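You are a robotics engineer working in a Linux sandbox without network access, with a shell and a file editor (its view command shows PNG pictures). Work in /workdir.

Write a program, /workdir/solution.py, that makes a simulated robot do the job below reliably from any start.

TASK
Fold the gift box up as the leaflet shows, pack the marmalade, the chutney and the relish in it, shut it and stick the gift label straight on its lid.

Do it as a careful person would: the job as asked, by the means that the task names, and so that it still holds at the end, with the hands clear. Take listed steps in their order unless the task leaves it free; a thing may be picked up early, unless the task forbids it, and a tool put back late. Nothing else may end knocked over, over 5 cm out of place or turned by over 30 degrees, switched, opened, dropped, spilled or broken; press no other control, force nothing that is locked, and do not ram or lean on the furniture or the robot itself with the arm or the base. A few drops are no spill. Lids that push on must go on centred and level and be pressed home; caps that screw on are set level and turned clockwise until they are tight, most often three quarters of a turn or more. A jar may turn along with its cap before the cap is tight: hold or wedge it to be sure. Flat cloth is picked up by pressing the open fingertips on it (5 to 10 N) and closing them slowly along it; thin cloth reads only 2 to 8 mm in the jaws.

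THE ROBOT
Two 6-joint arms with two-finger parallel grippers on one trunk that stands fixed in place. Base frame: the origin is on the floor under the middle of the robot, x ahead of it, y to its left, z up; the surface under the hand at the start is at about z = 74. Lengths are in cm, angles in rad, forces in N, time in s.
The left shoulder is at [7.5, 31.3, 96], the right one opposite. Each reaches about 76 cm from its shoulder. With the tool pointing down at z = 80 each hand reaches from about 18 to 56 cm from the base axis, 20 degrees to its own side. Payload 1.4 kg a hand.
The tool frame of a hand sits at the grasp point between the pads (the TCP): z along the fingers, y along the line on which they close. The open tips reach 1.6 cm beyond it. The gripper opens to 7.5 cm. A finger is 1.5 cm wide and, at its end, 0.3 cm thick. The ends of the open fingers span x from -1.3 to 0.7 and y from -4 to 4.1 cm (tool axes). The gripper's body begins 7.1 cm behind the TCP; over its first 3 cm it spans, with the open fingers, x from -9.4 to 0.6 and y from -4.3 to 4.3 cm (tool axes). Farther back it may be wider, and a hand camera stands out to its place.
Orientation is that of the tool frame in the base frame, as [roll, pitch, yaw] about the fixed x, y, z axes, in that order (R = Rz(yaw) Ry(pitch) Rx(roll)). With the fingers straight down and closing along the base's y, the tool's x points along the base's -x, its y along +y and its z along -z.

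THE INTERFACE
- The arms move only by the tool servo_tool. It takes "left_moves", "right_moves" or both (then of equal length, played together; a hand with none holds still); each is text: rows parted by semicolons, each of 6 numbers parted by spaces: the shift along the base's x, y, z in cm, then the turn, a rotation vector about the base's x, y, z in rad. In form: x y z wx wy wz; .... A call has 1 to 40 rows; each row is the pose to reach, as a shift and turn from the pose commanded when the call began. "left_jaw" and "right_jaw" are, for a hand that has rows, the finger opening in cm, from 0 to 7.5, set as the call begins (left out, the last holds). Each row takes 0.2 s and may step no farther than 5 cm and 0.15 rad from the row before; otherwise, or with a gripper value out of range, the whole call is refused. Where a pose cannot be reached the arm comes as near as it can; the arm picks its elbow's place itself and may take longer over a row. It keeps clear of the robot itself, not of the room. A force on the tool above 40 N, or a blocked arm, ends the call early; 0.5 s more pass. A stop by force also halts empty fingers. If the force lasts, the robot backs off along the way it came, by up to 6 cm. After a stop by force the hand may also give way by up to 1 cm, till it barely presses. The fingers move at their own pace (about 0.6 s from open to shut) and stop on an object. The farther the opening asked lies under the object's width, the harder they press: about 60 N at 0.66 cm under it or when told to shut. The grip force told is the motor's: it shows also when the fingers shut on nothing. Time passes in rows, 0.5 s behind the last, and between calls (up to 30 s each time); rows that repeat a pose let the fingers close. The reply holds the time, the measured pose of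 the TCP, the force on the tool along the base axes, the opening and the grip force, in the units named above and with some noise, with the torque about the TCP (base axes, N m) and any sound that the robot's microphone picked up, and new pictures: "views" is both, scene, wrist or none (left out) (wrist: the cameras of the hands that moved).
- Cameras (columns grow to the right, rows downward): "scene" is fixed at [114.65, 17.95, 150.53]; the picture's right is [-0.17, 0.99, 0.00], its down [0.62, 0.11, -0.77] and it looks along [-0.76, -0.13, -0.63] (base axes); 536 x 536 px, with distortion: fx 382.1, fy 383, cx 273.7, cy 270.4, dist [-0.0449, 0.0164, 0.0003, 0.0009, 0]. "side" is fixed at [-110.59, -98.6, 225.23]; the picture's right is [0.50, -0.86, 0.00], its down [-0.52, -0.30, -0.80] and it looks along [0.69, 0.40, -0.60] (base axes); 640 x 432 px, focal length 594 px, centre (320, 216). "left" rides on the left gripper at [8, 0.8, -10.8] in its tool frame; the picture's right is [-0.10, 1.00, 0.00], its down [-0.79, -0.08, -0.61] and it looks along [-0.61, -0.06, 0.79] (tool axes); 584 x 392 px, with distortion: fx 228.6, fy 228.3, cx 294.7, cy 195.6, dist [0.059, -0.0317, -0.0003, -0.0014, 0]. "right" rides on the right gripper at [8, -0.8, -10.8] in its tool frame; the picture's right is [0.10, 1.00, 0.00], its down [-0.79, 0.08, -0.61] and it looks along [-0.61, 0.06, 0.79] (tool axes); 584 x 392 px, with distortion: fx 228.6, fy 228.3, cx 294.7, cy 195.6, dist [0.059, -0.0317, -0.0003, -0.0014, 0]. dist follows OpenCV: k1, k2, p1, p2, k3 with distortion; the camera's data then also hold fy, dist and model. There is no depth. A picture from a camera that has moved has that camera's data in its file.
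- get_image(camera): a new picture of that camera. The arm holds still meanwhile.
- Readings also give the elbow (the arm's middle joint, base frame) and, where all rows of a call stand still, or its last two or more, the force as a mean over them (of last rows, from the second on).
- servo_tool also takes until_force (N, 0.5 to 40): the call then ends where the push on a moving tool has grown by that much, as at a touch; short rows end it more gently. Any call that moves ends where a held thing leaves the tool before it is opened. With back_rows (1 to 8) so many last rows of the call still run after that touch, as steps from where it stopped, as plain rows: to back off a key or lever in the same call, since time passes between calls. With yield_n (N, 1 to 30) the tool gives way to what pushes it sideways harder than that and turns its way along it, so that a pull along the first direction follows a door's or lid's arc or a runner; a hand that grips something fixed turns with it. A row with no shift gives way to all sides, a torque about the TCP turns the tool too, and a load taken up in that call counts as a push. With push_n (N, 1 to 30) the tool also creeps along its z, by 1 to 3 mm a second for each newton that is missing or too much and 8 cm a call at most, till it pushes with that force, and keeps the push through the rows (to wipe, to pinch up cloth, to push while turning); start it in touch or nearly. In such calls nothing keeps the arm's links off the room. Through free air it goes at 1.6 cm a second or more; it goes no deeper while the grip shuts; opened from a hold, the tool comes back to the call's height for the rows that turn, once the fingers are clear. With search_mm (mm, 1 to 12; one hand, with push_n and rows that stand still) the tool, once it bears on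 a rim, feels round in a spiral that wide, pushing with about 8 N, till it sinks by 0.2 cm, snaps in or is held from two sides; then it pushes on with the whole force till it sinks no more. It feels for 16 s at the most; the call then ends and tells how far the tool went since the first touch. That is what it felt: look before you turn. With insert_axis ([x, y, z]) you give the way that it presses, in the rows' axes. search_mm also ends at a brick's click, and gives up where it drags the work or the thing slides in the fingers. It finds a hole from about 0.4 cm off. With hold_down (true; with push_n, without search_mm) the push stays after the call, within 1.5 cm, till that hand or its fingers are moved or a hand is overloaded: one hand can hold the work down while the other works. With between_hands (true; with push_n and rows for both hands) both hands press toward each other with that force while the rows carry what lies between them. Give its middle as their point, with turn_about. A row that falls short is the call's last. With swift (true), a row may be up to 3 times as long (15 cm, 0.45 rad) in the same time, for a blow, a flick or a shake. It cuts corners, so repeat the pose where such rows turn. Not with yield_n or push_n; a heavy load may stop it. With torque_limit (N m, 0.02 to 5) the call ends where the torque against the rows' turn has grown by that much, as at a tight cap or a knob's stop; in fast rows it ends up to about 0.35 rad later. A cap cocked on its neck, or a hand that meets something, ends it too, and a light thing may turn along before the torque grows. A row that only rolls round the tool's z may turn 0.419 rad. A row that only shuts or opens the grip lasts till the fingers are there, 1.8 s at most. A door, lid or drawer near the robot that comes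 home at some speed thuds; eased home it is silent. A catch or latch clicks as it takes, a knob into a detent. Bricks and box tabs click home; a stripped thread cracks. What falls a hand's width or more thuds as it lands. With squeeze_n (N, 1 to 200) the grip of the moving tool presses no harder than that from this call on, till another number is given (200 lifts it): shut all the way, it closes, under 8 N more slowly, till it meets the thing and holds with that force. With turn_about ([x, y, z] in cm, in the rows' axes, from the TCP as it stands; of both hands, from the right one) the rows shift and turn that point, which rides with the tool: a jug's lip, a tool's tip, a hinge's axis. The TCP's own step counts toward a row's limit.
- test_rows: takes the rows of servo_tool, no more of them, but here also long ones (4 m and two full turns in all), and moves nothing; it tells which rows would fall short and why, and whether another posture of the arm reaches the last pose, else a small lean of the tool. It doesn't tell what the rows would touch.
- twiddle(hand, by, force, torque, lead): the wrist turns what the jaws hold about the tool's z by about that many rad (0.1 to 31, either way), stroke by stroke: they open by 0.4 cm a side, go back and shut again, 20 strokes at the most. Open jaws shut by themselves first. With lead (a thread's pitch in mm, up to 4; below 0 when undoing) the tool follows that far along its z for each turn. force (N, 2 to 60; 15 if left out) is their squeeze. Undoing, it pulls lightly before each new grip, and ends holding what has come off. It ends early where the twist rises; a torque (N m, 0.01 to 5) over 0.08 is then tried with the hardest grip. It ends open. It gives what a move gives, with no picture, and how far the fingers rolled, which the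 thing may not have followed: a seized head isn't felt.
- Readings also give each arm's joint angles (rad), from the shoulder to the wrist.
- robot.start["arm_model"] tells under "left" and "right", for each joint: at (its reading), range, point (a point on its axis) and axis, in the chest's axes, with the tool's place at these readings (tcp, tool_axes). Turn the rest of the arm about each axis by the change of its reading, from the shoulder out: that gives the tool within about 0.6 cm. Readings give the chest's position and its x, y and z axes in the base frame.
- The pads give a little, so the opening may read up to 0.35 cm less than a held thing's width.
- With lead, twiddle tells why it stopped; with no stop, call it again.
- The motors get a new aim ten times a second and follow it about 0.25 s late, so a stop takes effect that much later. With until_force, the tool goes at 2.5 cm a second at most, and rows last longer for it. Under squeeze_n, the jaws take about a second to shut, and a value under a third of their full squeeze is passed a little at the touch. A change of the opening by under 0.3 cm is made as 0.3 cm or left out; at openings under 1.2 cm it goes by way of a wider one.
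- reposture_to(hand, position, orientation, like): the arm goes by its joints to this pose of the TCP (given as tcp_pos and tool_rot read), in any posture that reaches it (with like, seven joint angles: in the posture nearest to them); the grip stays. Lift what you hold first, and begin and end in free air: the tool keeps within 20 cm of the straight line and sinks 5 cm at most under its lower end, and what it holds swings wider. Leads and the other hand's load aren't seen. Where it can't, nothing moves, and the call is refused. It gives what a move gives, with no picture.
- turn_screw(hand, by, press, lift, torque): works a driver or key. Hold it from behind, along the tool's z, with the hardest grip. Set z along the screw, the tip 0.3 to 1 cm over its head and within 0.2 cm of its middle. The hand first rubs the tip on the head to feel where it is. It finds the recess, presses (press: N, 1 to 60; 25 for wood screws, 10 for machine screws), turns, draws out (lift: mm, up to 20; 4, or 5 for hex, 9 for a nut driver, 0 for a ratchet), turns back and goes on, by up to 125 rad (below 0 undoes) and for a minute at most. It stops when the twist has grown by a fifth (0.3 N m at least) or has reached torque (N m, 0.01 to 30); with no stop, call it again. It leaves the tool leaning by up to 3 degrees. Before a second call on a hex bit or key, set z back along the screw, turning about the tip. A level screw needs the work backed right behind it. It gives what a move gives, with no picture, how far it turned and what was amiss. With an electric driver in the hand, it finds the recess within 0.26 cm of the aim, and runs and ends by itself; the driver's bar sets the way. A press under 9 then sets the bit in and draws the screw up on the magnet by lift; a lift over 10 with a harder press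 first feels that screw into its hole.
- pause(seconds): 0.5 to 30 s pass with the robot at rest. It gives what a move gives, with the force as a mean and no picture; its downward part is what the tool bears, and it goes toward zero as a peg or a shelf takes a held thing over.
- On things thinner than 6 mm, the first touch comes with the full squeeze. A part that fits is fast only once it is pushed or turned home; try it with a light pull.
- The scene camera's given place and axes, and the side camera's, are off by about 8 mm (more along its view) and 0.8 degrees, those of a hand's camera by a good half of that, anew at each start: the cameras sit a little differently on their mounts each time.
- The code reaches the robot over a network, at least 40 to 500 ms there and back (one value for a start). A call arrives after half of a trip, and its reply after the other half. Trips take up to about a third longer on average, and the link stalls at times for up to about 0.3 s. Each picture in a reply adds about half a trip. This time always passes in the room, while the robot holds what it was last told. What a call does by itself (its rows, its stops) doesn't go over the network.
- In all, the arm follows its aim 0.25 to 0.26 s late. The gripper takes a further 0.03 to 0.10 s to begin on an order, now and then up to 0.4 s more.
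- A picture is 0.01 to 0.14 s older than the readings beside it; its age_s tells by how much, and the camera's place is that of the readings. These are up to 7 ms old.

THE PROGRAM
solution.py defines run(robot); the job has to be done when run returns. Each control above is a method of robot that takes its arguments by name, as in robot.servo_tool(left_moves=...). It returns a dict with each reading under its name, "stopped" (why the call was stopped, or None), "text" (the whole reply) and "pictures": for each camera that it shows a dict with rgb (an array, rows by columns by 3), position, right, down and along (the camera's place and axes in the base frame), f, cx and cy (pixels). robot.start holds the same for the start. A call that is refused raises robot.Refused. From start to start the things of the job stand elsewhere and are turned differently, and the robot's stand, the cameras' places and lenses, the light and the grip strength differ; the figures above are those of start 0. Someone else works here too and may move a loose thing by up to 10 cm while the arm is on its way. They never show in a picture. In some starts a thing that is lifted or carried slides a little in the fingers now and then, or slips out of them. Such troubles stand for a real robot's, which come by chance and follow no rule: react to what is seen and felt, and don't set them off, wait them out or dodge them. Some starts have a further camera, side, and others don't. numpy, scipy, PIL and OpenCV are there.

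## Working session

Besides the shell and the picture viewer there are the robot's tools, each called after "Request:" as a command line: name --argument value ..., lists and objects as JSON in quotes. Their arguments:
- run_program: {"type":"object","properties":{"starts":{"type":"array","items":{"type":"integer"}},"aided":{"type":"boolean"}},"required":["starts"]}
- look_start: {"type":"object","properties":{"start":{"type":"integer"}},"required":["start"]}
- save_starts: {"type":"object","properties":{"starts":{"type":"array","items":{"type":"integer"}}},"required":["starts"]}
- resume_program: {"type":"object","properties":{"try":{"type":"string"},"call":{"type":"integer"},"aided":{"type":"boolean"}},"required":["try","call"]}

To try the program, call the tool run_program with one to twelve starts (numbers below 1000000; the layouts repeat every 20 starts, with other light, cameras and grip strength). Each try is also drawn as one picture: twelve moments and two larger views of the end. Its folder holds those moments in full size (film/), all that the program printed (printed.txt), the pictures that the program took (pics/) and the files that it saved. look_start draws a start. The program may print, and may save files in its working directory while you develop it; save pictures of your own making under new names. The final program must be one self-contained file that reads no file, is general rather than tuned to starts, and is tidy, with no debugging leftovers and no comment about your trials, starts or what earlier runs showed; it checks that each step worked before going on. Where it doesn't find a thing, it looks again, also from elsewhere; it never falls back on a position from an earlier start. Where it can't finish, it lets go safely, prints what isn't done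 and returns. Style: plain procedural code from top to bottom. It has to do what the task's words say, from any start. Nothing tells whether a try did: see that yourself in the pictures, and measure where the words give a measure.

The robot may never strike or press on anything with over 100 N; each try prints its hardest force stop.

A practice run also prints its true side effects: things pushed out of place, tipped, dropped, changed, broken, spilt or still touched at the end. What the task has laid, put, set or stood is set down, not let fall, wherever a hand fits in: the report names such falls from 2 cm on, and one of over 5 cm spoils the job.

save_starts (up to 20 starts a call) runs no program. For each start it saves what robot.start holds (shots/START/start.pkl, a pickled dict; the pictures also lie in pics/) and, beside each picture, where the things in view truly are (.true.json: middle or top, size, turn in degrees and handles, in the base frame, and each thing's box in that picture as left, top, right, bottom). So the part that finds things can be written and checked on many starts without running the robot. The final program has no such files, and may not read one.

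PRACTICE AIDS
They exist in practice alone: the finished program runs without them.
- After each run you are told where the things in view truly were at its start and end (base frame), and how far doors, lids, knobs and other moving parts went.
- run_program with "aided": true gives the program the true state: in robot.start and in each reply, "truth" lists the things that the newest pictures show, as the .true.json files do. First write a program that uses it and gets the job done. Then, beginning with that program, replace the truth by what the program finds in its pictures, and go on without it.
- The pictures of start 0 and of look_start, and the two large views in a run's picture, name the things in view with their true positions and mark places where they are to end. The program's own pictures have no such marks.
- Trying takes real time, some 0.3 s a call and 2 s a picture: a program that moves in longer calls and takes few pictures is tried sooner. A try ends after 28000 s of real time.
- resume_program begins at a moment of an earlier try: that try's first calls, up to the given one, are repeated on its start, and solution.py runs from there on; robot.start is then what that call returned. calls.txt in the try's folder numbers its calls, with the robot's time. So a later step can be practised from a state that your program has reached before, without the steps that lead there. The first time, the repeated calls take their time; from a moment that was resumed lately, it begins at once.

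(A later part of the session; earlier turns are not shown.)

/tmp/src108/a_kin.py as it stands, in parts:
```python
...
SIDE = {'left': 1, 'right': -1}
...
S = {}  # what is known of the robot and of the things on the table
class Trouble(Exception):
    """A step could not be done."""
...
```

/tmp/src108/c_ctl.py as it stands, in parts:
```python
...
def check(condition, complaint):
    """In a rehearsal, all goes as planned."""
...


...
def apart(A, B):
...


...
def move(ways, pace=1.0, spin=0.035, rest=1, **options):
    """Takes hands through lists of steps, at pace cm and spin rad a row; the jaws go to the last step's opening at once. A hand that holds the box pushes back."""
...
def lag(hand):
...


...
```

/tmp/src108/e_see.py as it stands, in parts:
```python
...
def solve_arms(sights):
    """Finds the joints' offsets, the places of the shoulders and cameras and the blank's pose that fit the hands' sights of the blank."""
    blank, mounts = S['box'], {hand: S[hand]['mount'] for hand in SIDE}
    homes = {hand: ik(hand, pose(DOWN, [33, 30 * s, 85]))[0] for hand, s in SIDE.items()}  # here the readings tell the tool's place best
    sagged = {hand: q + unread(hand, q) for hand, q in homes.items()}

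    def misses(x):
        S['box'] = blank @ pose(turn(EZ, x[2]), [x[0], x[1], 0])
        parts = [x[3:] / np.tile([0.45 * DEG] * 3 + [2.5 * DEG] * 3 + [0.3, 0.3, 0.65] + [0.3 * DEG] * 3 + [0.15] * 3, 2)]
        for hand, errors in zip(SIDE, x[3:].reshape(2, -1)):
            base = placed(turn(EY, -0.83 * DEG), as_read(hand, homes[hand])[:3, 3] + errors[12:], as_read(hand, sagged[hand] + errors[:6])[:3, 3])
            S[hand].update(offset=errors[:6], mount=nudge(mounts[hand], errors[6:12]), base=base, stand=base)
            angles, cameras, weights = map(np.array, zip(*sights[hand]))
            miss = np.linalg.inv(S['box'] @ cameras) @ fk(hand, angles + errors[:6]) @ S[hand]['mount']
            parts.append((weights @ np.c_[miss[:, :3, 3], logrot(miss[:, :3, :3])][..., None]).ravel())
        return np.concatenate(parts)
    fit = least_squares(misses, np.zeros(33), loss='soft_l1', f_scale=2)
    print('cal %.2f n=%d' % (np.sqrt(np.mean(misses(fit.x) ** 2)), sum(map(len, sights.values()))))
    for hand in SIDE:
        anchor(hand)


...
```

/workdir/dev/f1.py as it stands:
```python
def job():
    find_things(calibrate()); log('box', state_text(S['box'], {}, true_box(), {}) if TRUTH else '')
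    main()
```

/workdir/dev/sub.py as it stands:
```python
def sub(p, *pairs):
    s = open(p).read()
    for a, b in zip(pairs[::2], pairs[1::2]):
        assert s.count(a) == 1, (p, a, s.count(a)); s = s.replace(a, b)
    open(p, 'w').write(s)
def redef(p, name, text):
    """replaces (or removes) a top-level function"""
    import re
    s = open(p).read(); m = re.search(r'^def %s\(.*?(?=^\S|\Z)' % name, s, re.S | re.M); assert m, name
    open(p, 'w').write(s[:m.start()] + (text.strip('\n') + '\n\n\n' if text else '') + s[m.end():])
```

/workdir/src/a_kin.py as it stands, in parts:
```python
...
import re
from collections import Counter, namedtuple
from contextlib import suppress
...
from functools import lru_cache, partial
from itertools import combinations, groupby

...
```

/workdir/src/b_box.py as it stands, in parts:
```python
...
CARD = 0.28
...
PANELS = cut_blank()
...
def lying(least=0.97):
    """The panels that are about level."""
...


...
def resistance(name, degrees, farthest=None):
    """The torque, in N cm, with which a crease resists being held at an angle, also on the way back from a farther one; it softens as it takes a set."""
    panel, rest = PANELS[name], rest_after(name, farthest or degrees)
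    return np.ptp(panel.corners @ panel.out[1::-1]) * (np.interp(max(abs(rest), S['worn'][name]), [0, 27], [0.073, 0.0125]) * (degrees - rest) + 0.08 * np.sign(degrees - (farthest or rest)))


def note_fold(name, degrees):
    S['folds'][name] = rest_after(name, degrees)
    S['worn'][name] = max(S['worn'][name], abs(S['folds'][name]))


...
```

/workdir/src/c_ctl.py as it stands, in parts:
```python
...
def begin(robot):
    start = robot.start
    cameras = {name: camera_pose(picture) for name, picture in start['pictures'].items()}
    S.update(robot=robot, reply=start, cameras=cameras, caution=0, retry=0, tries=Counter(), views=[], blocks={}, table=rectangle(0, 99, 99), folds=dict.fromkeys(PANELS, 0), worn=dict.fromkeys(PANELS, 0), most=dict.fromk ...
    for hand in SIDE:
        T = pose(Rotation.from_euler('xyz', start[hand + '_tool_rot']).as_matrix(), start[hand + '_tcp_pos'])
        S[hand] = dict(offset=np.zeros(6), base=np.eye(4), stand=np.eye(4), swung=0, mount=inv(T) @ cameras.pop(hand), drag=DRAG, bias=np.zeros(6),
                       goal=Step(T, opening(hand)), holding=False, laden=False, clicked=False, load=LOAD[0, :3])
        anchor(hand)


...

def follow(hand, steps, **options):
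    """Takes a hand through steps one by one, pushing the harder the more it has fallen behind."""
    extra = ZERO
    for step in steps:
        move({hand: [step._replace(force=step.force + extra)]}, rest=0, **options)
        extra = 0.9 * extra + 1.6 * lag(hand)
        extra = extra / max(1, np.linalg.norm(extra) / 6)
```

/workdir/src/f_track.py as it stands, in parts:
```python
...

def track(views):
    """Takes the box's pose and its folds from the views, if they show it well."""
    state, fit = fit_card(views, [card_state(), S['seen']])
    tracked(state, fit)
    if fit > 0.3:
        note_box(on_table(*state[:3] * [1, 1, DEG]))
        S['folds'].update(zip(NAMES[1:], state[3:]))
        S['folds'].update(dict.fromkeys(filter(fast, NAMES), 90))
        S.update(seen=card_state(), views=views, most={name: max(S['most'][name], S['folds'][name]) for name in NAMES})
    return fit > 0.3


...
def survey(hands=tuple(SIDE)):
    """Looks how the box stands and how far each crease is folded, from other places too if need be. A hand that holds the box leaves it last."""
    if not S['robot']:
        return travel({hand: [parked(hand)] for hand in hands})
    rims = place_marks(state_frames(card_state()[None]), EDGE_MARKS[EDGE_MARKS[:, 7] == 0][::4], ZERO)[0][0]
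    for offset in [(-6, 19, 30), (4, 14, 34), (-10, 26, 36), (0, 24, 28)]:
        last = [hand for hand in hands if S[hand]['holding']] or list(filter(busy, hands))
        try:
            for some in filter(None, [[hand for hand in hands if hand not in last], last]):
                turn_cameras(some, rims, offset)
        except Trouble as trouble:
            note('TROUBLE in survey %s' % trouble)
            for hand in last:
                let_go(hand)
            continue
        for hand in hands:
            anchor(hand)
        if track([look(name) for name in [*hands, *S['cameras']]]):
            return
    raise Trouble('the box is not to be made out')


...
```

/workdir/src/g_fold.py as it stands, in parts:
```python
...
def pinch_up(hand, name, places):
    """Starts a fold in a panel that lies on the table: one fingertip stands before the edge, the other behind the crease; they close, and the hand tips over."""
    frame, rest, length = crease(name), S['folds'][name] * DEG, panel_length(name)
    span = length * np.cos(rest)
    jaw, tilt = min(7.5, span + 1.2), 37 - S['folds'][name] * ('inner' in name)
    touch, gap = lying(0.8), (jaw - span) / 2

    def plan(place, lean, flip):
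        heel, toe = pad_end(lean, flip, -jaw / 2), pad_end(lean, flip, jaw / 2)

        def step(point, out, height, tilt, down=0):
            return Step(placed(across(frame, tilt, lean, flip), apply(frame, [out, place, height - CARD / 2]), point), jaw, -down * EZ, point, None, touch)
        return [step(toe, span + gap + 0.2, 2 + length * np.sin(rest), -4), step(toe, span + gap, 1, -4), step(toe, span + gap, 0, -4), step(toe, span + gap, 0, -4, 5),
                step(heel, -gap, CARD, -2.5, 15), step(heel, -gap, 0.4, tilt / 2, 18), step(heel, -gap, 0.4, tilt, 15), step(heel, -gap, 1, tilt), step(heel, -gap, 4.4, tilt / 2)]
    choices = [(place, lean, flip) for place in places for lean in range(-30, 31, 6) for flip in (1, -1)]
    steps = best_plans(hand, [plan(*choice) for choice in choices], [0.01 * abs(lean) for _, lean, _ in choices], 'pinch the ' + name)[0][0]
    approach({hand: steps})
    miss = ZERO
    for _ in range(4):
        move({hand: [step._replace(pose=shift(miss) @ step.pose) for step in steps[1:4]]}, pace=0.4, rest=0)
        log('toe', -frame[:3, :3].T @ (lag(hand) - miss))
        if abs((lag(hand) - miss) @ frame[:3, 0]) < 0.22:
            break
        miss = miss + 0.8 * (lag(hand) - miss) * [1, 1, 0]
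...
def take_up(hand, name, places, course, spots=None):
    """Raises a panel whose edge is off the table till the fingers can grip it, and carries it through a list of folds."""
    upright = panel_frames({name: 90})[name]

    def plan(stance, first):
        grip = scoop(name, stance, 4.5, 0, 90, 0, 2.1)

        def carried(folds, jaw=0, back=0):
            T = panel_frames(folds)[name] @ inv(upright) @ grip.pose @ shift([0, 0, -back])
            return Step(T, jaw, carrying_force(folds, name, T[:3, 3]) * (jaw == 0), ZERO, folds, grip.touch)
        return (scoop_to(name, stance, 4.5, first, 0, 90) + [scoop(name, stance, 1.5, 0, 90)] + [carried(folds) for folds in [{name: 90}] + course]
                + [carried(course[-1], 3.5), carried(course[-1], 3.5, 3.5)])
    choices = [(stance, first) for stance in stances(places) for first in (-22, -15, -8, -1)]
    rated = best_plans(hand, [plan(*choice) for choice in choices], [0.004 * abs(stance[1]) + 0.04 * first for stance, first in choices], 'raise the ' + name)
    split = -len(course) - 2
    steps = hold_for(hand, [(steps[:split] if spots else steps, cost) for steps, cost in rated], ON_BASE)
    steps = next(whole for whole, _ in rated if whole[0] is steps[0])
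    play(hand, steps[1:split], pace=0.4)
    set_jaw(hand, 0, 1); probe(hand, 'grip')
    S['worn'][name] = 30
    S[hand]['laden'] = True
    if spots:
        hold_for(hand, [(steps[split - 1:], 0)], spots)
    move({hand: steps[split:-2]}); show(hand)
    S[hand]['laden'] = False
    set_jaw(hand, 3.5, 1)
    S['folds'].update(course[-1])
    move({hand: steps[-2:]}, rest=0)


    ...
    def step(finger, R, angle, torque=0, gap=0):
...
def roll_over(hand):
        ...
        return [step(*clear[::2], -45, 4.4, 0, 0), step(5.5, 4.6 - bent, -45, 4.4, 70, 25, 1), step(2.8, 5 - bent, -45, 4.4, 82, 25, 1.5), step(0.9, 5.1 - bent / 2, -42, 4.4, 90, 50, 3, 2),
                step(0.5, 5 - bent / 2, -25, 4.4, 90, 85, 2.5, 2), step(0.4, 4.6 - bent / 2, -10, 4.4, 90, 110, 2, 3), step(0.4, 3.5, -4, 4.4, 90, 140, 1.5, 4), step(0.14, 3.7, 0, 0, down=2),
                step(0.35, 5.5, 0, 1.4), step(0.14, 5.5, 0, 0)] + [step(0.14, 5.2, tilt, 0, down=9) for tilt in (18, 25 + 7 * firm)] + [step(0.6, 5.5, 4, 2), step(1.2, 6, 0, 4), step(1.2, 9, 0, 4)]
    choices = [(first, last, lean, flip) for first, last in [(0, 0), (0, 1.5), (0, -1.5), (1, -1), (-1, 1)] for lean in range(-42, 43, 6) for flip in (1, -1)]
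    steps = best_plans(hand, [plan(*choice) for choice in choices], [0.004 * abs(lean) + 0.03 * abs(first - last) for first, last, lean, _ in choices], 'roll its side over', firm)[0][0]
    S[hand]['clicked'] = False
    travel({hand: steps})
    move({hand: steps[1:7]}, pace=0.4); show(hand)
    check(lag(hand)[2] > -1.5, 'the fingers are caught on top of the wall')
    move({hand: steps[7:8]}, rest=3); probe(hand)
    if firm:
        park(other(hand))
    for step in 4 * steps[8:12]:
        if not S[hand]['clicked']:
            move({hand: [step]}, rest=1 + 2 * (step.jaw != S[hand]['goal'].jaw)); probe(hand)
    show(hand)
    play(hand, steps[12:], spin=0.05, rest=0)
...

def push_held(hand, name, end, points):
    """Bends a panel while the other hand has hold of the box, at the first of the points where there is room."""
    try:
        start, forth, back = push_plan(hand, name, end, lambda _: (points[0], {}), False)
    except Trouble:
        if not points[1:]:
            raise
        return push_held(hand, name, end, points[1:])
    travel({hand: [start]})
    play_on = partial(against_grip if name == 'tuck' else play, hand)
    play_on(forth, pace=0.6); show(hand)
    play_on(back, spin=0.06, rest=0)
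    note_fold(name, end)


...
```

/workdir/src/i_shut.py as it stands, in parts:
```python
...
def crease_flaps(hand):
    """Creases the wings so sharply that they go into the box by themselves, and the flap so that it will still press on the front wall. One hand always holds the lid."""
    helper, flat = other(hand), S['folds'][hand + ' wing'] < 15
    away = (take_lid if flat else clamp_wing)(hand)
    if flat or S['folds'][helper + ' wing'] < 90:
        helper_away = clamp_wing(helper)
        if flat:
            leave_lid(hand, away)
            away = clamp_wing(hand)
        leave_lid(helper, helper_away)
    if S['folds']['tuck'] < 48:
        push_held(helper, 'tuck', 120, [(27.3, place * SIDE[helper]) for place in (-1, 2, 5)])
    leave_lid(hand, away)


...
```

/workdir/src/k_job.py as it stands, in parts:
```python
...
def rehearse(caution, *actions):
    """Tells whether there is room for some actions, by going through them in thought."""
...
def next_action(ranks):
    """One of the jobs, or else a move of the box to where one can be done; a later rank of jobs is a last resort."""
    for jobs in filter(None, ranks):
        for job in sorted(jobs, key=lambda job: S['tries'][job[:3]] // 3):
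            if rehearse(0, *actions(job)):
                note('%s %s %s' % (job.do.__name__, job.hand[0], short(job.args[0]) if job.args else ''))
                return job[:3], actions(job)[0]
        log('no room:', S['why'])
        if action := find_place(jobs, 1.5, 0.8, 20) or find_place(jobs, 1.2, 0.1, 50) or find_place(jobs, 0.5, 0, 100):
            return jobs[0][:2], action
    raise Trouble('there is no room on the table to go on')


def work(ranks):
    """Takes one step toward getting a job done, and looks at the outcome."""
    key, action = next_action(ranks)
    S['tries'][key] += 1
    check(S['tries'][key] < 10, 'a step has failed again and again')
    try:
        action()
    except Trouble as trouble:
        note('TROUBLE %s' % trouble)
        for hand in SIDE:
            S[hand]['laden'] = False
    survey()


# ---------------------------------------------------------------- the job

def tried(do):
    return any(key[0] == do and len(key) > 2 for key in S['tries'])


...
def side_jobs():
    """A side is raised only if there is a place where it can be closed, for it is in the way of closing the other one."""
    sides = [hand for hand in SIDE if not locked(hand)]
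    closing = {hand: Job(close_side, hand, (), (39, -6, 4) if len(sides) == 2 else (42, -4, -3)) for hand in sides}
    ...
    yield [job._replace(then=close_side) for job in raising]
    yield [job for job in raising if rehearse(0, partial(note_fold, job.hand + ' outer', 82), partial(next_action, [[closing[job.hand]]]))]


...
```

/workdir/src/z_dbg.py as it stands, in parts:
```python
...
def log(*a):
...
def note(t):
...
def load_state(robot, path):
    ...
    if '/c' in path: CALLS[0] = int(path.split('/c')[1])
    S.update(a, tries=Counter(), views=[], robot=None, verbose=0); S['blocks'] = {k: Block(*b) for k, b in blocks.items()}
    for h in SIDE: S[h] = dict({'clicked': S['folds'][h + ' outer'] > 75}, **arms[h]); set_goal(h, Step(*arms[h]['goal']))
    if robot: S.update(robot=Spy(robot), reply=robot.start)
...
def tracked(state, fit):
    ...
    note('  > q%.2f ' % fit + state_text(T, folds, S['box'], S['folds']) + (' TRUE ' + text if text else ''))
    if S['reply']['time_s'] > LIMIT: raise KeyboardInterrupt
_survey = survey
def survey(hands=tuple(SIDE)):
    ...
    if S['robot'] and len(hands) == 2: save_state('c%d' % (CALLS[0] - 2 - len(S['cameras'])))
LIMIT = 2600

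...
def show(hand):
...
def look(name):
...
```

```bash
cd /workdir
cat > /tmp/e.py <<'E'
exec(open('dev/sub.py').read())
sub('src/b_box.py', "np.interp(max(abs(rest), S['worn'][name]), [0, 27]", "np.interp(abs(rest), [0, 27]",
    "\n    S['worn'][name] = max(S['worn'][name], abs(S['folds'][name]))", "")
sub('src/c_ctl.py', "tries=Counter(), ", "tries=[], patience=4, ", " worn=dict.fromkeys(PANELS, 0),", "",
    "def follow(hand, steps, **options):", "def follow(hand, steps, act=play, **options):",
    "move({hand: [step._replace(force=step.force + extra)]}, rest=0, **options)", "act(hand, [step._replace(force=step.force + extra)], rest=0, **options)")
sub('src/a_kin.py', "import Counter, namedtuple", "import namedtuple", "import combinations, groupby", "import groupby")
sub('src/z_dbg.py', "tries=Counter(),", "tries=[], patience=4,")
sub('src/g_fold.py', "    S['worn'][name] = 30\n", "",
    """    play_on = partial(against_grip if name == 'tuck' else play, hand)
    play_on(forth, pace=0.6); show(hand)
    play_on(back, spin=0.06, rest=0)
""", """    follow(hand, forth + forth[-1:], act, pace=0.6); show(hand)
    act(hand, back, spin=0.06, rest=0)
""", "def push_held(hand, name, end, points):", "def push_held(hand, name, end, points, act=play):", "push_held(hand, name, end, points[1:])", "push_held(hand, name, end, points[1:], act)",
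    "lag(hand)[2] > -1.5", "lag(hand)[2] > -2.2",
    "touch, gap = lying(0.8), (jaw - span) / 2", "touch, gap = lying(0.8), (jaw - span) / 2 + (0, 0, 0.3, -0.15)[S['retry'] % 4]",
    "step(heel, -gap, CARD, -2.5, 15), step(heel, -gap, 0.4, tilt / 2, 18), step(heel, -gap, 0.4, tilt, 15), step(heel, -gap, 1, tilt), step(heel, -gap, 4.4, tilt / 2)]",
    "*(step(heel, span + gap - jaw, *part) for part in [(CARD, -2.5, 15), (0.4, tilt / 2, 18), (0.4, tilt, 15), (1, tilt), (4.4, tilt / 2)])]",
    "[0.01 * abs(lean) for _, lean, _ in choices], 'pinch", "[0.0007 * lean ** 2 for _, lean, _ in choices], 'pinch")
sub('src/i_shut.py', "for place in (-1, 2, 5)])", "for place in (-1, 2, 5)], against_grip)")
sub('src/f_track.py', "def track(views):\n    \"\"\"Takes the box's pose and its folds from the views, if they show it well.\"\"\"", "def track(views, least):\n    \"\"\"Takes the box's pose and its folds from the views, if they fit at least so well.\"\"\"",
    "    if fit > 0.3:", "    if fit > least:", "    return fit > 0.3", "    return fit > least",
    "for offset in [(-6, 19, 30), (4, 14, 34), (-10, 26, 36), (0, 24, 28)]:", "for *offset, least in [(-6, 19, 30, 0.37), (4, 14, 34, 0.34), (-10, 26, 36, 0.3), (0, 24, 28, 0.26)]:",
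    "if track([look(name) for name in [*hands, *S['cameras']]]):", "if track([look(name) for name in [*hands, *S['cameras']]], least):")
redef('src/k_job.py', 'actions', '''
def recall(job):
    """A job that has failed several times is not tried again with the same hand and the box in the same place."""
    places = [box for key, box in S['tries'] if key == job[:3]]
    S['retry'] = len(places)
    if sum(np.less(apart(box, S['box']), (3, 0.15)).all() for box in places) >= S['patience']:
        raise Trouble('a step fails again and again')


def actions(job):
    return partial(recall, job), partial(job.do, job.hand, *job.args), survey, partial(job.then, job.hand)
''')
sub('src/k_job.py', "for job in sorted(jobs, key=lambda job: S['tries'][job[:3]] // 3):", "for job in jobs:",
    "return job[:3], actions(job)[0]", "recall(job)\n                return job[:3], actions(job)[1]",
    "for key in S['tries'])", "for key, _ in S['tries'])")
redef('src/k_job.py', 'work', '''
def work(ranks):
    """Takes one step toward getting a job done, and looks at the outcome. If no step is to be found, it looks again and will try what has failed before."""
    if found := next_action(ranks):
        key, action = found
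        S['tries'].append((key, S['box']))
        check(sum(key == tried for tried, _ in S['tries']) < 14, 'a step has failed again and again')
        try:
            action()
        except Trouble as trouble:
            note('TROUBLE %s' % trouble)
            for hand in SIDE:
                S[hand]['laden'] = False
    else:
        S['patience'] += 3
        if S['patience'] > 13 or not S['robot']:
            raise Trouble('there is no room on the table to go on')
    survey()
''')
sub('src/k_job.py', "            return jobs[0][:2], action\n    raise Trouble('there is no room on the table to go on')", "            return jobs[0][:2], action")
E
python3 /tmp/e.py && ./mk dev/f1.py && sed -i "s/; s\/shut.\*\/\/'/'/; s/cut -c1-200/cut -c1-300/" dr && cat dr && ./dr "0 1 2 3 4" "10 11 13 14 19"
```

```text
#!/bin/bash
cd /workdir; export OMP_NUM_THREADS=1; timeout 570 python3 dev/dry.py $1 > /tmp/a 2>&1 & timeout 570 python3 dev/dry.py $2 > /tmp/b 2>&1; wait; cat /tmp/a /tmp/b | sed -E 's/ \[[-0-9 ]+\] /m/g; s/[pj]\.[lr];//g; s/_[a-z]*\././g; s/there is no room on the table to go on//; s/e\.([lr]);/\1;/g' | cut -c1-300
Traceback (most recent call last):
  File "/workdir/dev/dry.py", line 21, in <module>
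    try: main()
         ~~~~^^
  File "/workdir/solution.py", line 2189, in main
    step()
    ~~~~^^
  File "/workdir/solution.py", line 2149, in fold_box
    work([jobs])
    ~~~~^^^^^^^^
  File "/workdir/dev/dry.py", line 10, in w
    _w(jobs)
    ~~^^^^^^
  File "/workdir/solution.py", line 2094, in work
    if found := next_action(ranks):
                ~~~~~~~~~~~^^^^^^^
  File "/workdir/solution.py", line 2083, in next_action
    if rehearse(0, *actions(job)):
       ~~~~~~~~^^^^^^^^^^^^^^^^^^
  File "/workdir/solution.py", line 2017, in rehearse
    S.update(deepcopy({key: real[key] for key in ('left', 'right', 'folds', 'worn', 'blocks')}), robot=None, caution=caution)
                            ~~~~^^^^^
KeyError: 'worn'
Traceback (most recent call last):
  File "/workdir/dev/dry.py", line 21, in <module>
    try: main()
         ~~~~^^
  File "/workdir/solution.py", line 2189, in main
    step()
    ~~~~^^
  File "/workdir/solution.py", line 2149, in fold_box
    work([jobs])
    ~~~~^^^^^^^^
  File "/workdir/dev/dry.py", line 10, in w
    _w(jobs)
    ~~^^^^^^
  File "/workdir/solution.py", line 2094, in work
    if found := next_action(ranks):
                ~~~~~~~~~~~^^^^^^^
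  File "/workdir/solution.py", line 2083, in next_action
    if rehearse(0, *actions(job)):
       ~~~~~~~~^^^^^^^^^^^^^^^^^^
  File "/workdir/solution.py", line 2017, in rehearse
    S.update(deepcopy({key: real[key] for key in ('left', 'right', 'folds', 'worn', 'blocks')}), robot=None, caution=caution)
                            ~~~~^^^^^
KeyError: 'worn'
```

```bash
cd /workdir && sed -i "s/'folds', 'worn', 'blocks'/'folds', 'blocks'/" src/k_job.py && python3 - <<'E'
exec(open('dev/sub.py').read())
sub('src/k_job.py', """    yield [job for job in raising if rehearse(0, partial(note_fold, job.hand + ' outer', 82), partial(next_action, [[closing[job.hand]]]))]""",
 """    yield [job for job in raising if rehearse(0, partial(note_fold, job.hand + ' outer', 82), partial(work, [[closing[job.hand]]]))]""",
 "'folds', 'blocks')", "'folds', 'blocks', 'tries')")
E
./mk dev/f1.py && ./dr "0 1 2 3 4" "10 11 13 14 19"
```

```text
0 OK 27s raisl;mn0;sweep.l;l;l;r;r;raisl;closl;raisr;closr;creasl;shut.l;_label r
1 OK 43s mn0;sweep.r;mn0;raisl;r;r;mn0;l;l;mn3;raisr;closr;mn5;raisl;closl;mn0;creasl;shut.l;_label r
2 OK 53s mn7;mn3;sweep.l;raisr;l;mn0;l;r;r;mn7;raisl;closl;mn0;raisr;closr;mn1;creasr;shut.l;mn1;_label r
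3 OK 29s raisr;mn0;sweep.l;l;l;r;r;raisr;closr;mn8;raisl;closl;mn0;creasl;shut.l;mn1;_label r
4 OK 33s mn0;raisr;mn0;sweep.l;l;l;r;r;mc0.1 n7;raisl;closl;raisr;closr;mn0;creasl;shut.l;mn1;_label r
10 OK 31s sweep.l;raisl;l;l;r;r;mn0;raisl;closl;raisr;closr;creasl;shut.l;mn1;_label r
11 OK 33s sweep.l;mn0;raisr;l;l;r;mn0;r;raisr;closr;mn0;raisl;closl;creasl;shut.l;mn1;_label r
13 OK 31s sweep.l;raisr;l;l;r;r;raisl;closl;mn0;raisr;closr;mn8;mn0;creasl;shut.l;mn1;_label r
14 OK 39s mn0;mn0;sweep.r;raisl;l;r;r;mn0;l;mn5;raisl;closl;mn0;raisr;closr;creasr;shut.l;mn1;_label r
19 OK 27s mn0;raisl;mn0;sweep.l;l;l;r;r;raisl;closl;mn0;raisr;closr;creasr;shut.l;mn1;_label r
```

```bash
cd /workdir && python3 - <<'E'
exec(open('dev/sub.py').read())
sub('src/z_dbg.py', "if S['reply']['time_s'] > LIMIT: raise", "if S['reply']['time_s'] > LIMIT or max(sum(n.startswith(w) for n in NOTES) for w in ('shut_lid', 'press_lid', 'move_label', 'crease')) > 3: raise", "LIMIT = 2600", "LIMIT = 2000")
sub('src/e_see.py', "print('cal %.2f n=%d' % (np.sqrt(np.mean(misses(fit.x) ** 2)), sum(map(len, sights.values()))))", "log('cal %.2f n=%d' % (np.sqrt(np.mean(misses(fit.x) ** 2)), sum(map(len, sights.values()))))")
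E
./mk dev/f1.py; rm -rf /tmp/src111; cp -r src /tmp/src111
```

```text
(no output)
```

Request:
run_program --starts '[20,21,22,23,24,25,27,30,31,33,34,39]' --aided true

```text
start 20: the program ran to its end; ended at 517 s after 215 calls; force stops 0; side effects: none; picture: runs/111_start20/film.png
truly, at the start (base frame, cm): gift box middle [30.9, -8.1, 74.1], turned -78.0 degrees; marmalade middle [43.5, 37.0, 76.7], turned -167.0 degrees; gift box inside top [31.3, -8.0, 74.3], turned -78.0 degrees; chutney middle [46.7, 29.4, 76.7], turned -158.0 degrees; relish middle [49.8, 21.9, 76.7], turned -149.0 degrees; gift label middle [39.3, -45.5, 81.5], turned -129.0 degrees; gift box front wall middle [22.3, -10.0, 74.1], turned to 0.0 degrees (shut 90.0, open 0.0); gift box right outer wall middle [33.8, -20.9, 74.1], turned to -0.0 degrees (shut 90.0, open 0.0); gift box right front ear middle [25.0, -21.7, 74.1], turned to -0.0 degrees (shut 90.0, open 0.0); gift box back wall middle [39.7, -6.1, 74.1], turned to -0.0 degrees (shut 90.0, open 0.0); gift box right wall top middle [34.5, -24.4, 74.1], turned to 0.0 degrees (shut 90.0, open 0.0); gift box right back ear middle [42.1, -17.9, 74.1], turned to 0.0 degrees (shut 90.0, open 0.0); gift box right inner wall middle [35.3, -27.8, 74.1], turned to 0.0 degrees (shut 90.0, open 0.0); gift box left outer wall middle [28.1, 4.7, 74.1], turned to -0.0 degrees (shut 90.0, open 0.0); gift box left front ear middle [19.8, 1.8, 74.1], turned to -0.0 degrees (shut 90.0, open 0.0); gift box left back ear middle [36.9, 5.5, 74.1], turned to 0.0 degrees (shut 90.0, open 0.0)
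truly, at the end (base frame, cm): gift box middle [30.6, -5.2, 74.2], turned -104.0 degrees; marmalade middle [43.5, 37.0, 76.7], turned -167.0 degrees; gift box inside top [31.0, -5.3, 74.3], turned -104.0 degrees; chutney middle [46.7, 29.4, 76.7], turned -158.0 degrees; relish middle [49.8, 21.9, 76.7], turned -149.0 degrees; gift label middle [39.3, -45.5, 81.5], turned -129.0 degrees; gift box left front ear middle [27.3, 8.0, 77.2], turned to -0.9 degrees (shut 90.0, open 0.0); gift box right inner wall middle [25.7, -24.7, 74.9], turned to 14.0 degrees (shut 90.0, open 0.0); gift box left inner wall middle [35.5, 14.3, 74.9], turned to 13.5 degrees (shut 90.0, open 0.0); gift box left wall top middle [34.7, 11.0, 74.2], turned to 0.3 degrees (shut 90.0, open 0.0); gift box right front ear middle [21.5, -15.2, 77.2], turned to -0.9 degrees (shut 90.0, open 0.0); gift box left outer wall middle [33.8, 7.5, 74.1], turned to -0.0 degrees (shut 90.0, open 0.0); gift box right lid wing middle [43.7, -19.9, 79.7], turned to 0.1 degrees (shut 90.0, open 0.0); gift box right back ear middle [35.9, -18.9, 75.6], turned to 0.0 degrees (shut 90.0, open 0.0); gift box right wall top middle [26.6, -21.3, 74.2], turned to 0.1 degrees (shut 90.0, open 0.0); gift box right outer wall middle [27.4, -17.9, 74.2], turned to -0.0 degrees (shut 90.0, open 0.0)
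truly, parts that move: gift box front wall turns from 90 (shut) to 0 (open) degrees: 0 at the start, 0 to 137.5 on the way, 76.6 at the end; gift box right outer wall turns from 90 (shut) to 0 (open) degrees: -0 at the start, -0 to 0.1 on the way, -0 at the end; gift box right front ear turns from 90 (shut) to 0 (open) degrees: -0 at the start, -5.3 to -0 on the way, -0.9 at the end; gift box back wall turns from 90 (shut) to 0 (open) degrees: -0 at the start, -0 to 27.6 on the way, 27.6 at the end; gift box right wall top turns from 90 (shut) to 0 (open) degrees: 0 at the start, -0.5 to 0.3 on the way, 0.1 at the end; gift box right back ear turns from 90 (shut) to 0 (open) degrees: 0 at the start, 0 to 0 on the way, 0 at the end; gift box right inner wall turns from 90 (shut) to 0 (open) degrees: 0 at the start, 0 to 38.4 on the way, 14 at the end; gift box left outer wall turns from 90 (shut) to 0 (open) degrees: -0 at the start, -0 to 0.1 on the way, -0 at the end
GAVE UP there is no room on the table to go on ['raise_back r ', 'TROUBLE a move ended early: stopped in row 40 (right hand): the held thing left the tool; the commanded pose is now the measured one']
real 1632 cpu 392 jobs 9

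start 21: the program ran to its end; ended at 1265 s after 754 calls; force stops 0; side effects: none; picture: runs/111_start21/film.png
truly, at the start (base frame, cm): gift box middle [32.5, -15.8, 74.1], turned -75.0 degrees; marmalade middle [46.8, 33.6, 76.7], turned 122.0 degrees; gift box inside top [32.9, -15.7, 74.3], turned -75.0 degrees; chutney middle [40.6, 28.2, 76.7], turned 131.0 degrees; relish middle [34.5, 22.8, 76.7], turned 140.0 degrees; gift label middle [42.4, -45.7, 81.5], turned -121.0 degrees; gift box left outer wall middle [29.2, -3.1, 74.1], turned to -0.0 degrees (shut 90.0, open 0.0); gift box back wall middle [41.2, -13.5, 74.1], turned to -0.0 degrees (shut 90.0, open 0.0); gift box front wall middle [24.0, -18.0, 74.1], turned to 0.0 degrees (shut 90.0, open 0.0); gift box left back ear middle [38.0, -1.9, 74.1], turned to 0.0 degrees (shut 90.0, open 0.0); gift box left front ear middle [21.0, -6.4, 74.1], turned to -0.0 degrees (shut 90.0, open 0.0); gift box left wall top middle [28.3, 0.4, 74.1], turned to 0.0 degrees (shut 90.0, open 0.0); gift box left inner wall middle [27.4, 3.8, 74.1], turned to 0.0 degrees (shut 90.0, open 0.0); gift box right outer wall middle [35.9, -28.5, 74.1], turned to -0.0 degrees (shut 90.0, open 0.0); gift box lid middle [49.6, -11.3, 74.1], turned to -0.0 degrees (shut 90.0, open 0.0); gift box left lid wing middle [46.8, -0.6, 74.1], turned to 0.0 degrees (shut 90.0, open 0.0)
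truly, at the end (base frame, cm): gift box middle [40.7, 0.1, 74.1], turned -76.0 degrees; gift label middle [42.4, -45.7, 81.5], turned -121.0 degrees; gift box left wall top middle [38.4, 9.3, 80.7], turned to 80.2 degrees (shut 90.0, open 0.0); gift box right wall top middle [43.1, -9.1, 80.7], turned to 80.3 degrees (shut 90.0, open 0.0); gift box left lid wing middle [38.9, 8.0, 78.1], turned to 103.2 degrees (shut 90.0, open 0.0); gift box left inner wall middle [38.5, 9.0, 77.6], turned to 99.1 degrees (shut 90.0, open 0.0); gift box left outer wall middle [38.3, 9.6, 77.4], turned to 89.7 degrees (shut 90.0, open 0.0); gift box lid middle [40.8, 0.1, 80.4], turned to 91.5 degrees (shut 90.0, open 0.0); gift box right lid wing middle [42.9, -7.8, 78.1], turned to 103.2 degrees (shut 90.0, open 0.0); gift box right inner wall middle [43.0, -8.8, 77.6], turned to 98.9 degrees (shut 90.0, open 0.0); gift box right outer wall middle [43.1, -9.5, 77.4], turned to 89.7 degrees (shut 90.0, open 0.0); gift box back wall middle [46.2, 1.5, 77.4], turned to 90.9 degrees (shut 90.0, open 0.0); gift box front wall middle [35.2, -1.3, 77.4], turned to 89.4 degrees (shut 90.0, open 0.0); gift box tuck flap middle [35.5, -1.2, 77.3], turned to 88.1 degrees (shut 90.0, open 0.0); jar tray middle [40.6, 28.2, 74.6], turned 131.0 degrees; gift box leaflet middle [76.1, -12.5, 87.3], turned -94.0 degrees
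truly, parts that move: gift box left outer wall turns from 90 (shut) to 0 (open) degrees: -0 at the start, -0.3 to 90.4 on the way, 89.7 at the end; gift box back wall turns from 90 (shut) to 0 (open) degrees: -0 at the start, -0 to 91.2 on the way, 90.9 at the end; gift box front wall turns from 90 (shut) to 0 (open) degrees: 0 at the start, 0 to 136.2 on the way, 89.4 at the end; gift box left back ear turns from 90 (shut) to 0 (open) degrees: 0 at the start, -9.7 to 155.1 on the way, 89.5 at the end; gift box left front ear turns from 90 (shut) to 0 (open) degrees: -0 at the start, -2.8 to 152.2 on the way, 89.5 at the end; gift box left wall top turns from 90 (shut) to 0 (open) degrees: 0 at the start, -0.9 to 90.3 on the way, 80.2 at the end; gift box left inner wall turns from 90 (shut) to 0 (open) degrees: 0 at the start, -0.1 to 106.1 on the way, 99.1 at the end; gift box right outer wall turns from 90 (shut) to 0 (open) degrees: -0 at the start, -0.4 to 90.4 on the way, 89.7 at the end
GAVE UP  ['move_label r ', 'TROUBLE the label is not to be found']
real 3904 cpu 123 jobs 39

start 22: the program ran to its end; ended at 1082 s after 595 calls; force stops 0; side effects: none; picture: runs/111_start22/film.png
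truly, at the start (base frame, cm): gift box middle [25.9, -12.7, 74.1], turned -66.0 degrees; marmalade middle [29.7, 15.3, 76.7], turned -39.0 degrees; gift box inside top [26.3, -12.6, 74.3], turned -66.0 degrees; chutney middle [33.9, 22.4, 76.7], turned -30.0 degrees; relish middle [38.0, 29.5, 76.7], turned -21.0 degrees; gift label middle [35.0, -54.4, 81.5], turned -122.0 degrees; gift box right outer wall middle [31.2, -24.7, 74.1], turned to -0.0 degrees (shut 90.0, open 0.0); gift box right back ear middle [38.8, -20.2, 74.1], turned to 0.0 degrees (shut 90.0, open 0.0); gift box right wall top middle [32.7, -28.0, 74.1], turned to 0.0 degrees (shut 90.0, open 0.0); gift box back wall middle [34.1, -9.1, 74.1], turned to -0.0 degrees (shut 90.0, open 0.0); gift box right inner wall middle [34.1, -31.2, 74.1], turned to 0.0 degrees (shut 90.0, open 0.0); gift box right front ear middle [22.7, -27.2, 74.1], turned to -0.0 degrees (shut 90.0, open 0.0); gift box right lid wing middle [46.6, -15.8, 74.1], turned to 0.0 degrees (shut 90.0, open 0.0); gift box front wall middle [17.8, -16.3, 74.1], turned to 0.0 degrees (shut 90.0, open 0.0); gift box lid middle [42.1, -5.6, 74.1], turned to -0.0 degrees (shut 90.0, open 0.0); gift box left lid wing middle [37.6, 4.6, 74.1], turned to 0.0 degrees (shut 90.0, open 0.0)
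truly, at the end (base frame, cm): gift box middle [45.3, 3.1, 74.2], turned -94.0 degrees; marmalade middle [29.7, 15.4, 76.7], turned -39.0 degrees; gift box inside top [45.7, 3.0, 74.3], turned -94.0 degrees; chutney middle [33.8, 22.4, 76.7], turned -30.0 degrees; relish middle [38.0, 29.5, 76.7], turned -21.0 degrees; gift label middle [35.0, -54.4, 81.5], turned -122.0 degrees; gift box left front ear middle [42.0, 12.9, 77.8], turned to 88.1 degrees (shut 90.0, open 0.0); gift box left back ear middle [50.9, 12.1, 78.1], turned to 90.6 degrees (shut 90.0, open 0.0); gift box left lid wing middle [59.1, 13.2, 83.3], turned to 0.0 degrees (shut 90.0, open 0.0); gift box left outer wall middle [46.3, 16.1, 74.2], turned to 1.0 degrees (shut 90.0, open 0.0); gift box left wall top middle [46.5, 19.7, 74.3], turned to 0.3 degrees (shut 90.0, open 0.0); gift box left inner wall middle [46.8, 23.1, 75.1], turned to 12.8 degrees (shut 90.0, open 0.0); gift box lid middle [58.3, 2.1, 83.3], turned to -21.6 degrees (shut 90.0, open 0.0); gift box front wall middle [38.8, 3.5, 77.3], turned to 75.7 degrees (shut 90.0, open 0.0); gift box right inner wall middle [44.1, -12.8, 79.5], turned to 44.1 degrees (shut 90.0, open 0.0); gift box back wall middle [52.5, 2.5, 77.0], turned to 61.0 degrees (shut 90.0, open 0.0)
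truly, parts that move: gift box right outer wall turns from 90 (shut) to 0 (open) degrees: -0 at the start, -0.1 to 90.5 on the way, 14.7 at the end; gift box right back ear turns from 90 (shut) to 0 (open) degrees: 0 at the start, -7.3 to 152 on the way, 66.4 at the end; gift box right wall top turns from 90 (shut) to 0 (open) degrees: 0 at the start, -0.8 to 96.1 on the way, 41.4 at the end; gift box back wall turns from 90 (shut) to 0 (open) degrees: -0 at the start, -0 to 88.9 on the way, 61 at the end; gift box right inner wall turns from 90 (shut) to 0 (open) degrees: 0 at the start, -0.1 to 101.3 on the way, 44.1 at the end; gift box right front ear turns from 90 (shut) to 0 (open) degrees: -0 at the start, -8.7 to 156.9 on the way, 84.1 at the end; gift box right lid wing turns from 90 (shut) to 0 (open) degrees: 0 at the start, -0.2 to 0.1 on the way, 0.1 at the end; gift box front wall turns from 90 (shut) to 0 (open) degrees: 0 at the start, 0 to 139.6 on the way, 75.7 at the end
GAVE UP a step has failed again and again ['TROUBLE the wall is not in the hand', 'move [ 42 -15 -24] c0.8 n5']
real 3153 cpu 147 jobs 43

start 23: the program ran to its end; ended at 2011 s after 1142 calls; force stops 1, the hardest at 40 N; side effects: none; picture: runs/111_start23/film.png
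truly, at the start (base frame, cm): gift box middle [27.3, -7.9, 74.1], turned -98.0 degrees; marmalade middle [38.8, 25.6, 76.7], turned 95.0 degrees; gift box inside top [27.7, -8.0, 74.3], turned -98.0 degrees; chutney middle [30.8, 23.6, 76.7], turned 104.0 degrees; relish middle [22.8, 21.6, 76.7], turned 113.0 degrees; gift label middle [49.4, -38.7, 81.5], turned -60.0 degrees; gift box left inner wall middle [29.9, 12.1, 74.1], turned to 0.0 degrees (shut 90.0, open 0.0); gift box left wall top middle [29.5, 8.6, 74.1], turned to 0.0 degrees (shut 90.0, open 0.0); gift box left outer wall middle [29.0, 5.1, 74.1], turned to -0.0 degrees (shut 90.0, open 0.0); gift box left back ear middle [37.6, 2.8, 74.1], turned to 0.0 degrees (shut 90.0, open 0.0); gift box left front ear middle [20.2, 5.1, 74.1], turned to -0.0 degrees (shut 90.0, open 0.0); jar tray middle [30.8, 23.6, 74.6], turned 104.0 degrees; gift box back wall middle [36.1, -9.1, 74.1], turned to -0.0 degrees (shut 90.0, open 0.0); gift box right back ear middle [34.4, -21.0, 74.1], turned to 0.0 degrees (shut 90.0, open 0.0); gift box right outer wall middle [25.6, -20.9, 74.1], turned to -0.0 degrees (shut 90.0, open 0.0); gift box left lid wing middle [46.3, 0.8, 74.1], turned to 0.0 degrees (shut 90.0, open 0.0)
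truly, at the end (base frame, cm): gift box middle [40.3, 6.5, 74.1], turned -66.0 degrees; marmalade middle [38.8, 25.6, 76.7], turned 95.0 degrees; gift box inside top [40.7, 6.7, 74.3], turned -66.0 degrees; chutney middle [30.8, 23.6, 76.7], turned 104.0 degrees; relish middle [22.8, 21.7, 76.7], turned 113.0 degrees; gift label middle [49.4, -38.7, 81.5], turned -60.0 degrees; gift box left lid wing middle [43.1, 20.0, 85.7], turned to 0.0 degrees (shut 90.0, open 0.0); gift box tuck flap middle [51.0, 11.4, 93.2], turned to -6.0 degrees (shut 90.0, open 0.0); gift box left wall top middle [36.4, 15.2, 80.7], turned to 79.1 degrees (shut 90.0, open 0.0); gift box lid middle [47.7, 9.9, 85.7], turned to -21.8 degrees (shut 90.0, open 0.0); gift box left inner wall middle [36.5, 14.9, 77.6], turned to 100.1 degrees (shut 90.0, open 0.0); gift box left outer wall middle [36.2, 15.5, 77.4], turned to 89.7 degrees (shut 90.0, open 0.0); gift box right lid wing middle [52.2, -0.2, 85.7], turned to 0.1 degrees (shut 90.0, open 0.0); gift box back wall middle [45.5, 8.9, 77.4], turned to 88.0 degrees (shut 90.0, open 0.0); jar tray middle [30.8, 23.6, 74.6], turned 104.0 degrees; gift box right front ear middle [41.5, -4.3, 77.3], turned to 69.7 degrees (shut 90.0, open 0.0)
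truly, parts that move: gift box left inner wall turns from 90 (shut) to 0 (open) degrees: 0 at the start, 0 to 122.4 on the way, 100.1 at the end; gift box left wall top turns from 90 (shut) to 0 (open) degrees: 0 at the start, -0.4 to 87.3 on the way, 79.1 at the end; gift box left outer wall turns from 90 (shut) to 0 (open) degrees: -0 at the start, -3.7 to 90.5 on the way, 89.7 at the end; gift box left back ear turns from 90 (shut) to 0 (open) degrees: 0 at the start, -1.3 to 157.2 on the way, 89.5 at the end; gift box left front ear turns from 90 (shut) to 0 (open) degrees: -0 at the start, -6.1 to 168.7 on the way, 89.5 at the end; gift box back wall turns from 90 (shut) to 0 (open) degrees: -0 at the start, -0 to 92.2 on the way, 88 at the end; gift box right back ear turns from 90 (shut) to 0 (open) degrees: 0 at the start, -9.6 to 156.8 on the way, 65.7 at the end; gift box right outer wall turns from 90 (shut) to 0 (open) degrees: -0 at the start, -0.1 to 12.1 on the way, 0 at the end
GAVE UP  ['move [40  6 24] c0.8 n2', 'raise_side r ']
real 6085 cpu 183 jobs 54

start 24: the program ran to its end; ended at 1764 s after 948 calls; force stops 0; side effects: none; picture: runs/111_start24/film.png
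truly, at the start (base frame, cm): gift box middle [25.8, -15.2, 74.1], turned -122.0 degrees; marmalade middle [36.7, 34.5, 76.7], turned 163.0 degrees; gift box inside top [26.1, -15.4, 74.3], turned -122.0 degrees; chutney middle [35.5, 26.3, 76.7], turned 172.0 degrees; relish middle [34.3, 18.2, 76.7], turned -179.0 degrees; gift label middle [27.1, -49.3, 81.5], turned -91.0 degrees; gift box lid middle [40.7, -24.6, 74.1], turned to -0.0 degrees (shut 90.0, open 0.0); gift box back wall middle [33.3, -20.0, 74.1], turned to -0.0 degrees (shut 90.0, open 0.0); gift box left lid wing middle [46.6, -15.2, 74.1], turned to 0.0 degrees (shut 90.0, open 0.0); gift box left back ear middle [39.6, -9.7, 74.1], turned to 0.0 degrees (shut 90.0, open 0.0); gift box tuck flap middle [47.8, -29.0, 74.1], turned to -0.0 degrees (shut 90.0, open 0.0); gift box right lid wing middle [34.9, -34.0, 74.1], turned to 0.0 degrees (shut 90.0, open 0.0); gift box right back ear middle [26.8, -30.0, 74.1], turned to 0.0 degrees (shut 90.0, open 0.0); gift box left outer wall middle [32.7, -4.1, 74.1], turned to -0.0 degrees (shut 90.0, open 0.0); gift box left inner wall middle [36.5, 1.9, 74.1], turned to 0.0 degrees (shut 90.0, open 0.0); gift box right outer wall middle [18.8, -26.3, 74.1], turned to -0.0 degrees (shut 90.0, open 0.0)
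truly, at the end (base frame, cm): gift label middle [27.1, -49.3, 81.5], turned -91.0 degrees; gift box left wall top middle [38.2, 9.4, 80.6], turned to 91.6 degrees (shut 90.0, open 0.0); gift box right wall top middle [41.7, -9.3, 80.7], turned to 76.2 degrees (shut 90.0, open 0.0); gift box left lid wing middle [38.6, 8.1, 78.1], turned to 103.2 degrees (shut 90.0, open 0.0); gift box left outer wall middle [38.1, 9.8, 77.4], turned to 89.6 degrees (shut 90.0, open 0.0); gift box left inner wall middle [38.2, 9.1, 77.4], turned to 87.7 degrees (shut 90.0, open 0.0); gift box right lid wing middle [41.6, -8.0, 78.1], turned to 100.3 degrees (shut 90.0, open 0.0); gift box lid middle [40.0, 0.1, 80.4], turned to 91.5 degrees (shut 90.0, open 0.0); gift box right inner wall middle [41.7, -8.9, 77.6], turned to 103.0 degrees (shut 90.0, open 0.0); gift box right outer wall middle [41.8, -9.6, 77.4], turned to 89.7 degrees (shut 90.0, open 0.0); gift box front wall middle [34.4, -1.0, 77.4], turned to 89.4 degrees (shut 90.0, open 0.0); gift box back wall middle [45.5, 1.1, 77.4], turned to 90.9 degrees (shut 90.0, open 0.0); gift box tuck flap middle [34.7, -0.9, 77.3], turned to 88.1 degrees (shut 90.0, open 0.0); jar tray middle [35.5, 26.3, 74.6], turned 172.0 degrees; gift box leaflet middle [70.4, -21.3, 87.3], turned -91.0 degrees; label feeder middle [31.2, -49.4, 77.7], turned -91.0 degrees
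truly, parts that move: gift box lid turns from 90 (shut) to 0 (open) degrees: -0 at the start, -54.6 to 91.5 on the way, 91.5 at the end; gift box back wall turns from 90 (shut) to 0 (open) degrees: -0 at the start, -0 to 98.1 on the way, 90.9 at the end; gift box left lid wing turns from 90 (shut) to 0 (open) degrees: 0 at the start, -1.5 to 172 on the way, 103.2 at the end; gift box left back ear turns from 90 (shut) to 0 (open) degrees: 0 at the start, -1.3 to 155.4 on the way, 89.5 at the end; gift box tuck flap turns from 90 (shut) to 0 (open) degrees: -0 at the start, -23.6 to 115 on the way, 88.1 at the end; gift box right lid wing turns from 90 (shut) to 0 (open) degrees: 0 at the start, 0 to 172 on the way, 100.3 at the end; gift box right back ear turns from 90 (shut) to 0 (open) degrees: 0 at the start, -0.6 to 159.9 on the way, 89.5 at the end; gift box left outer wall turns from 90 (shut) to 0 (open) degrees: -0 at the start, -0.1 to 90.4 on the way, 89.6 at the end
GAVE UP a step has failed again and again ['move [40  0 16] c0.8 n0', 'move [40  0 16] c0.8 n0']
real 5472 cpu 162 jobs 45

start 25: the program ran to its end; ended at 1226 s after 605 calls; force stops 0; side effects: none; picture: runs/111_start25/film.png
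truly, at the start (base frame, cm): gift box middle [33.8, 8.0, 74.1], turned -66.0 degrees; marmalade middle [29.2, 40.1, 76.7], turned -57.0 degrees; gift box inside top [34.2, 8.2, 74.3], turned -66.0 degrees; chutney middle [35.3, 45.5, 76.7], turned -48.0 degrees; relish middle [41.5, 51.0, 76.7], turned -39.0 degrees; gift label middle [45.9, -34.0, 81.5], turned -78.0 degrees; gift box left inner wall middle [25.6, 26.5, 74.1], turned to 0.0 degrees (shut 90.0, open 0.0); gift box front wall middle [25.7, 4.4, 74.1], turned to 0.0 degrees (shut 90.0, open 0.0); gift box left wall top middle [27.0, 23.3, 74.1], turned to 0.0 degrees (shut 90.0, open 0.0); gift box left outer wall middle [28.5, 20.0, 74.1], turned to -0.0 degrees (shut 90.0, open 0.0); gift box right front ear middle [30.7, -6.5, 74.1], turned to -0.0 degrees (shut 90.0, open 0.0); gift box left back ear middle [36.9, 22.6, 74.1], turned to 0.0 degrees (shut 90.0, open 0.0); gift box right outer wall middle [39.2, -3.9, 74.1], turned to -0.0 degrees (shut 90.0, open 0.0); gift box left front ear middle [20.9, 15.4, 74.1], turned to -0.0 degrees (shut 90.0, open 0.0); gift box right wall top middle [40.7, -7.2, 74.1], turned to 0.0 degrees (shut 90.0, open 0.0); gift box back wall middle [42.0, 11.7, 74.1], turned to -0.0 degrees (shut 90.0, open 0.0)
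truly, at the end (base frame, cm): gift box middle [37.6, 0.2, 74.1], turned -91.0 degrees; gift label middle [45.9, -34.0, 81.5], turned -78.0 degrees; gift box left wall top middle [37.8, 9.8, 80.7], turned to 85.1 degrees (shut 90.0, open 0.0); gift box right wall top middle [37.5, -9.3, 80.7], turned to 83.1 degrees (shut 90.0, open 0.0); gift box left lid wing middle [37.9, 8.4, 78.1], turned to 103.2 degrees (shut 90.0, open 0.0); gift box right lid wing middle [37.6, -7.9, 78.1], turned to 103.2 degrees (shut 90.0, open 0.0); gift box left inner wall middle [37.8, 9.4, 77.5], turned to 94.2 degrees (shut 90.0, open 0.0); gift box left outer wall middle [37.8, 10.1, 77.4], turned to 89.6 degrees (shut 90.0, open 0.0); gift box right inner wall middle [37.5, -8.9, 77.5], turned to 96.2 degrees (shut 90.0, open 0.0); gift box right outer wall middle [37.5, -9.6, 77.4], turned to 89.6 degrees (shut 90.0, open 0.0); gift box lid middle [37.7, 0.2, 80.4], turned to 91.5 degrees (shut 90.0, open 0.0); gift box front wall middle [31.9, 0.3, 77.4], turned to 89.1 degrees (shut 90.0, open 0.0); gift box tuck flap middle [32.3, 0.3, 77.3], turned to 88.1 degrees (shut 90.0, open 0.0); gift box back wall middle [43.2, 0.1, 77.4], turned to 90.9 degrees (shut 90.0, open 0.0); label feeder middle [49.8, -33.2, 77.7], turned -78.0 degrees; jar tray middle [35.3, 45.5, 74.6], turned -49.0 degrees
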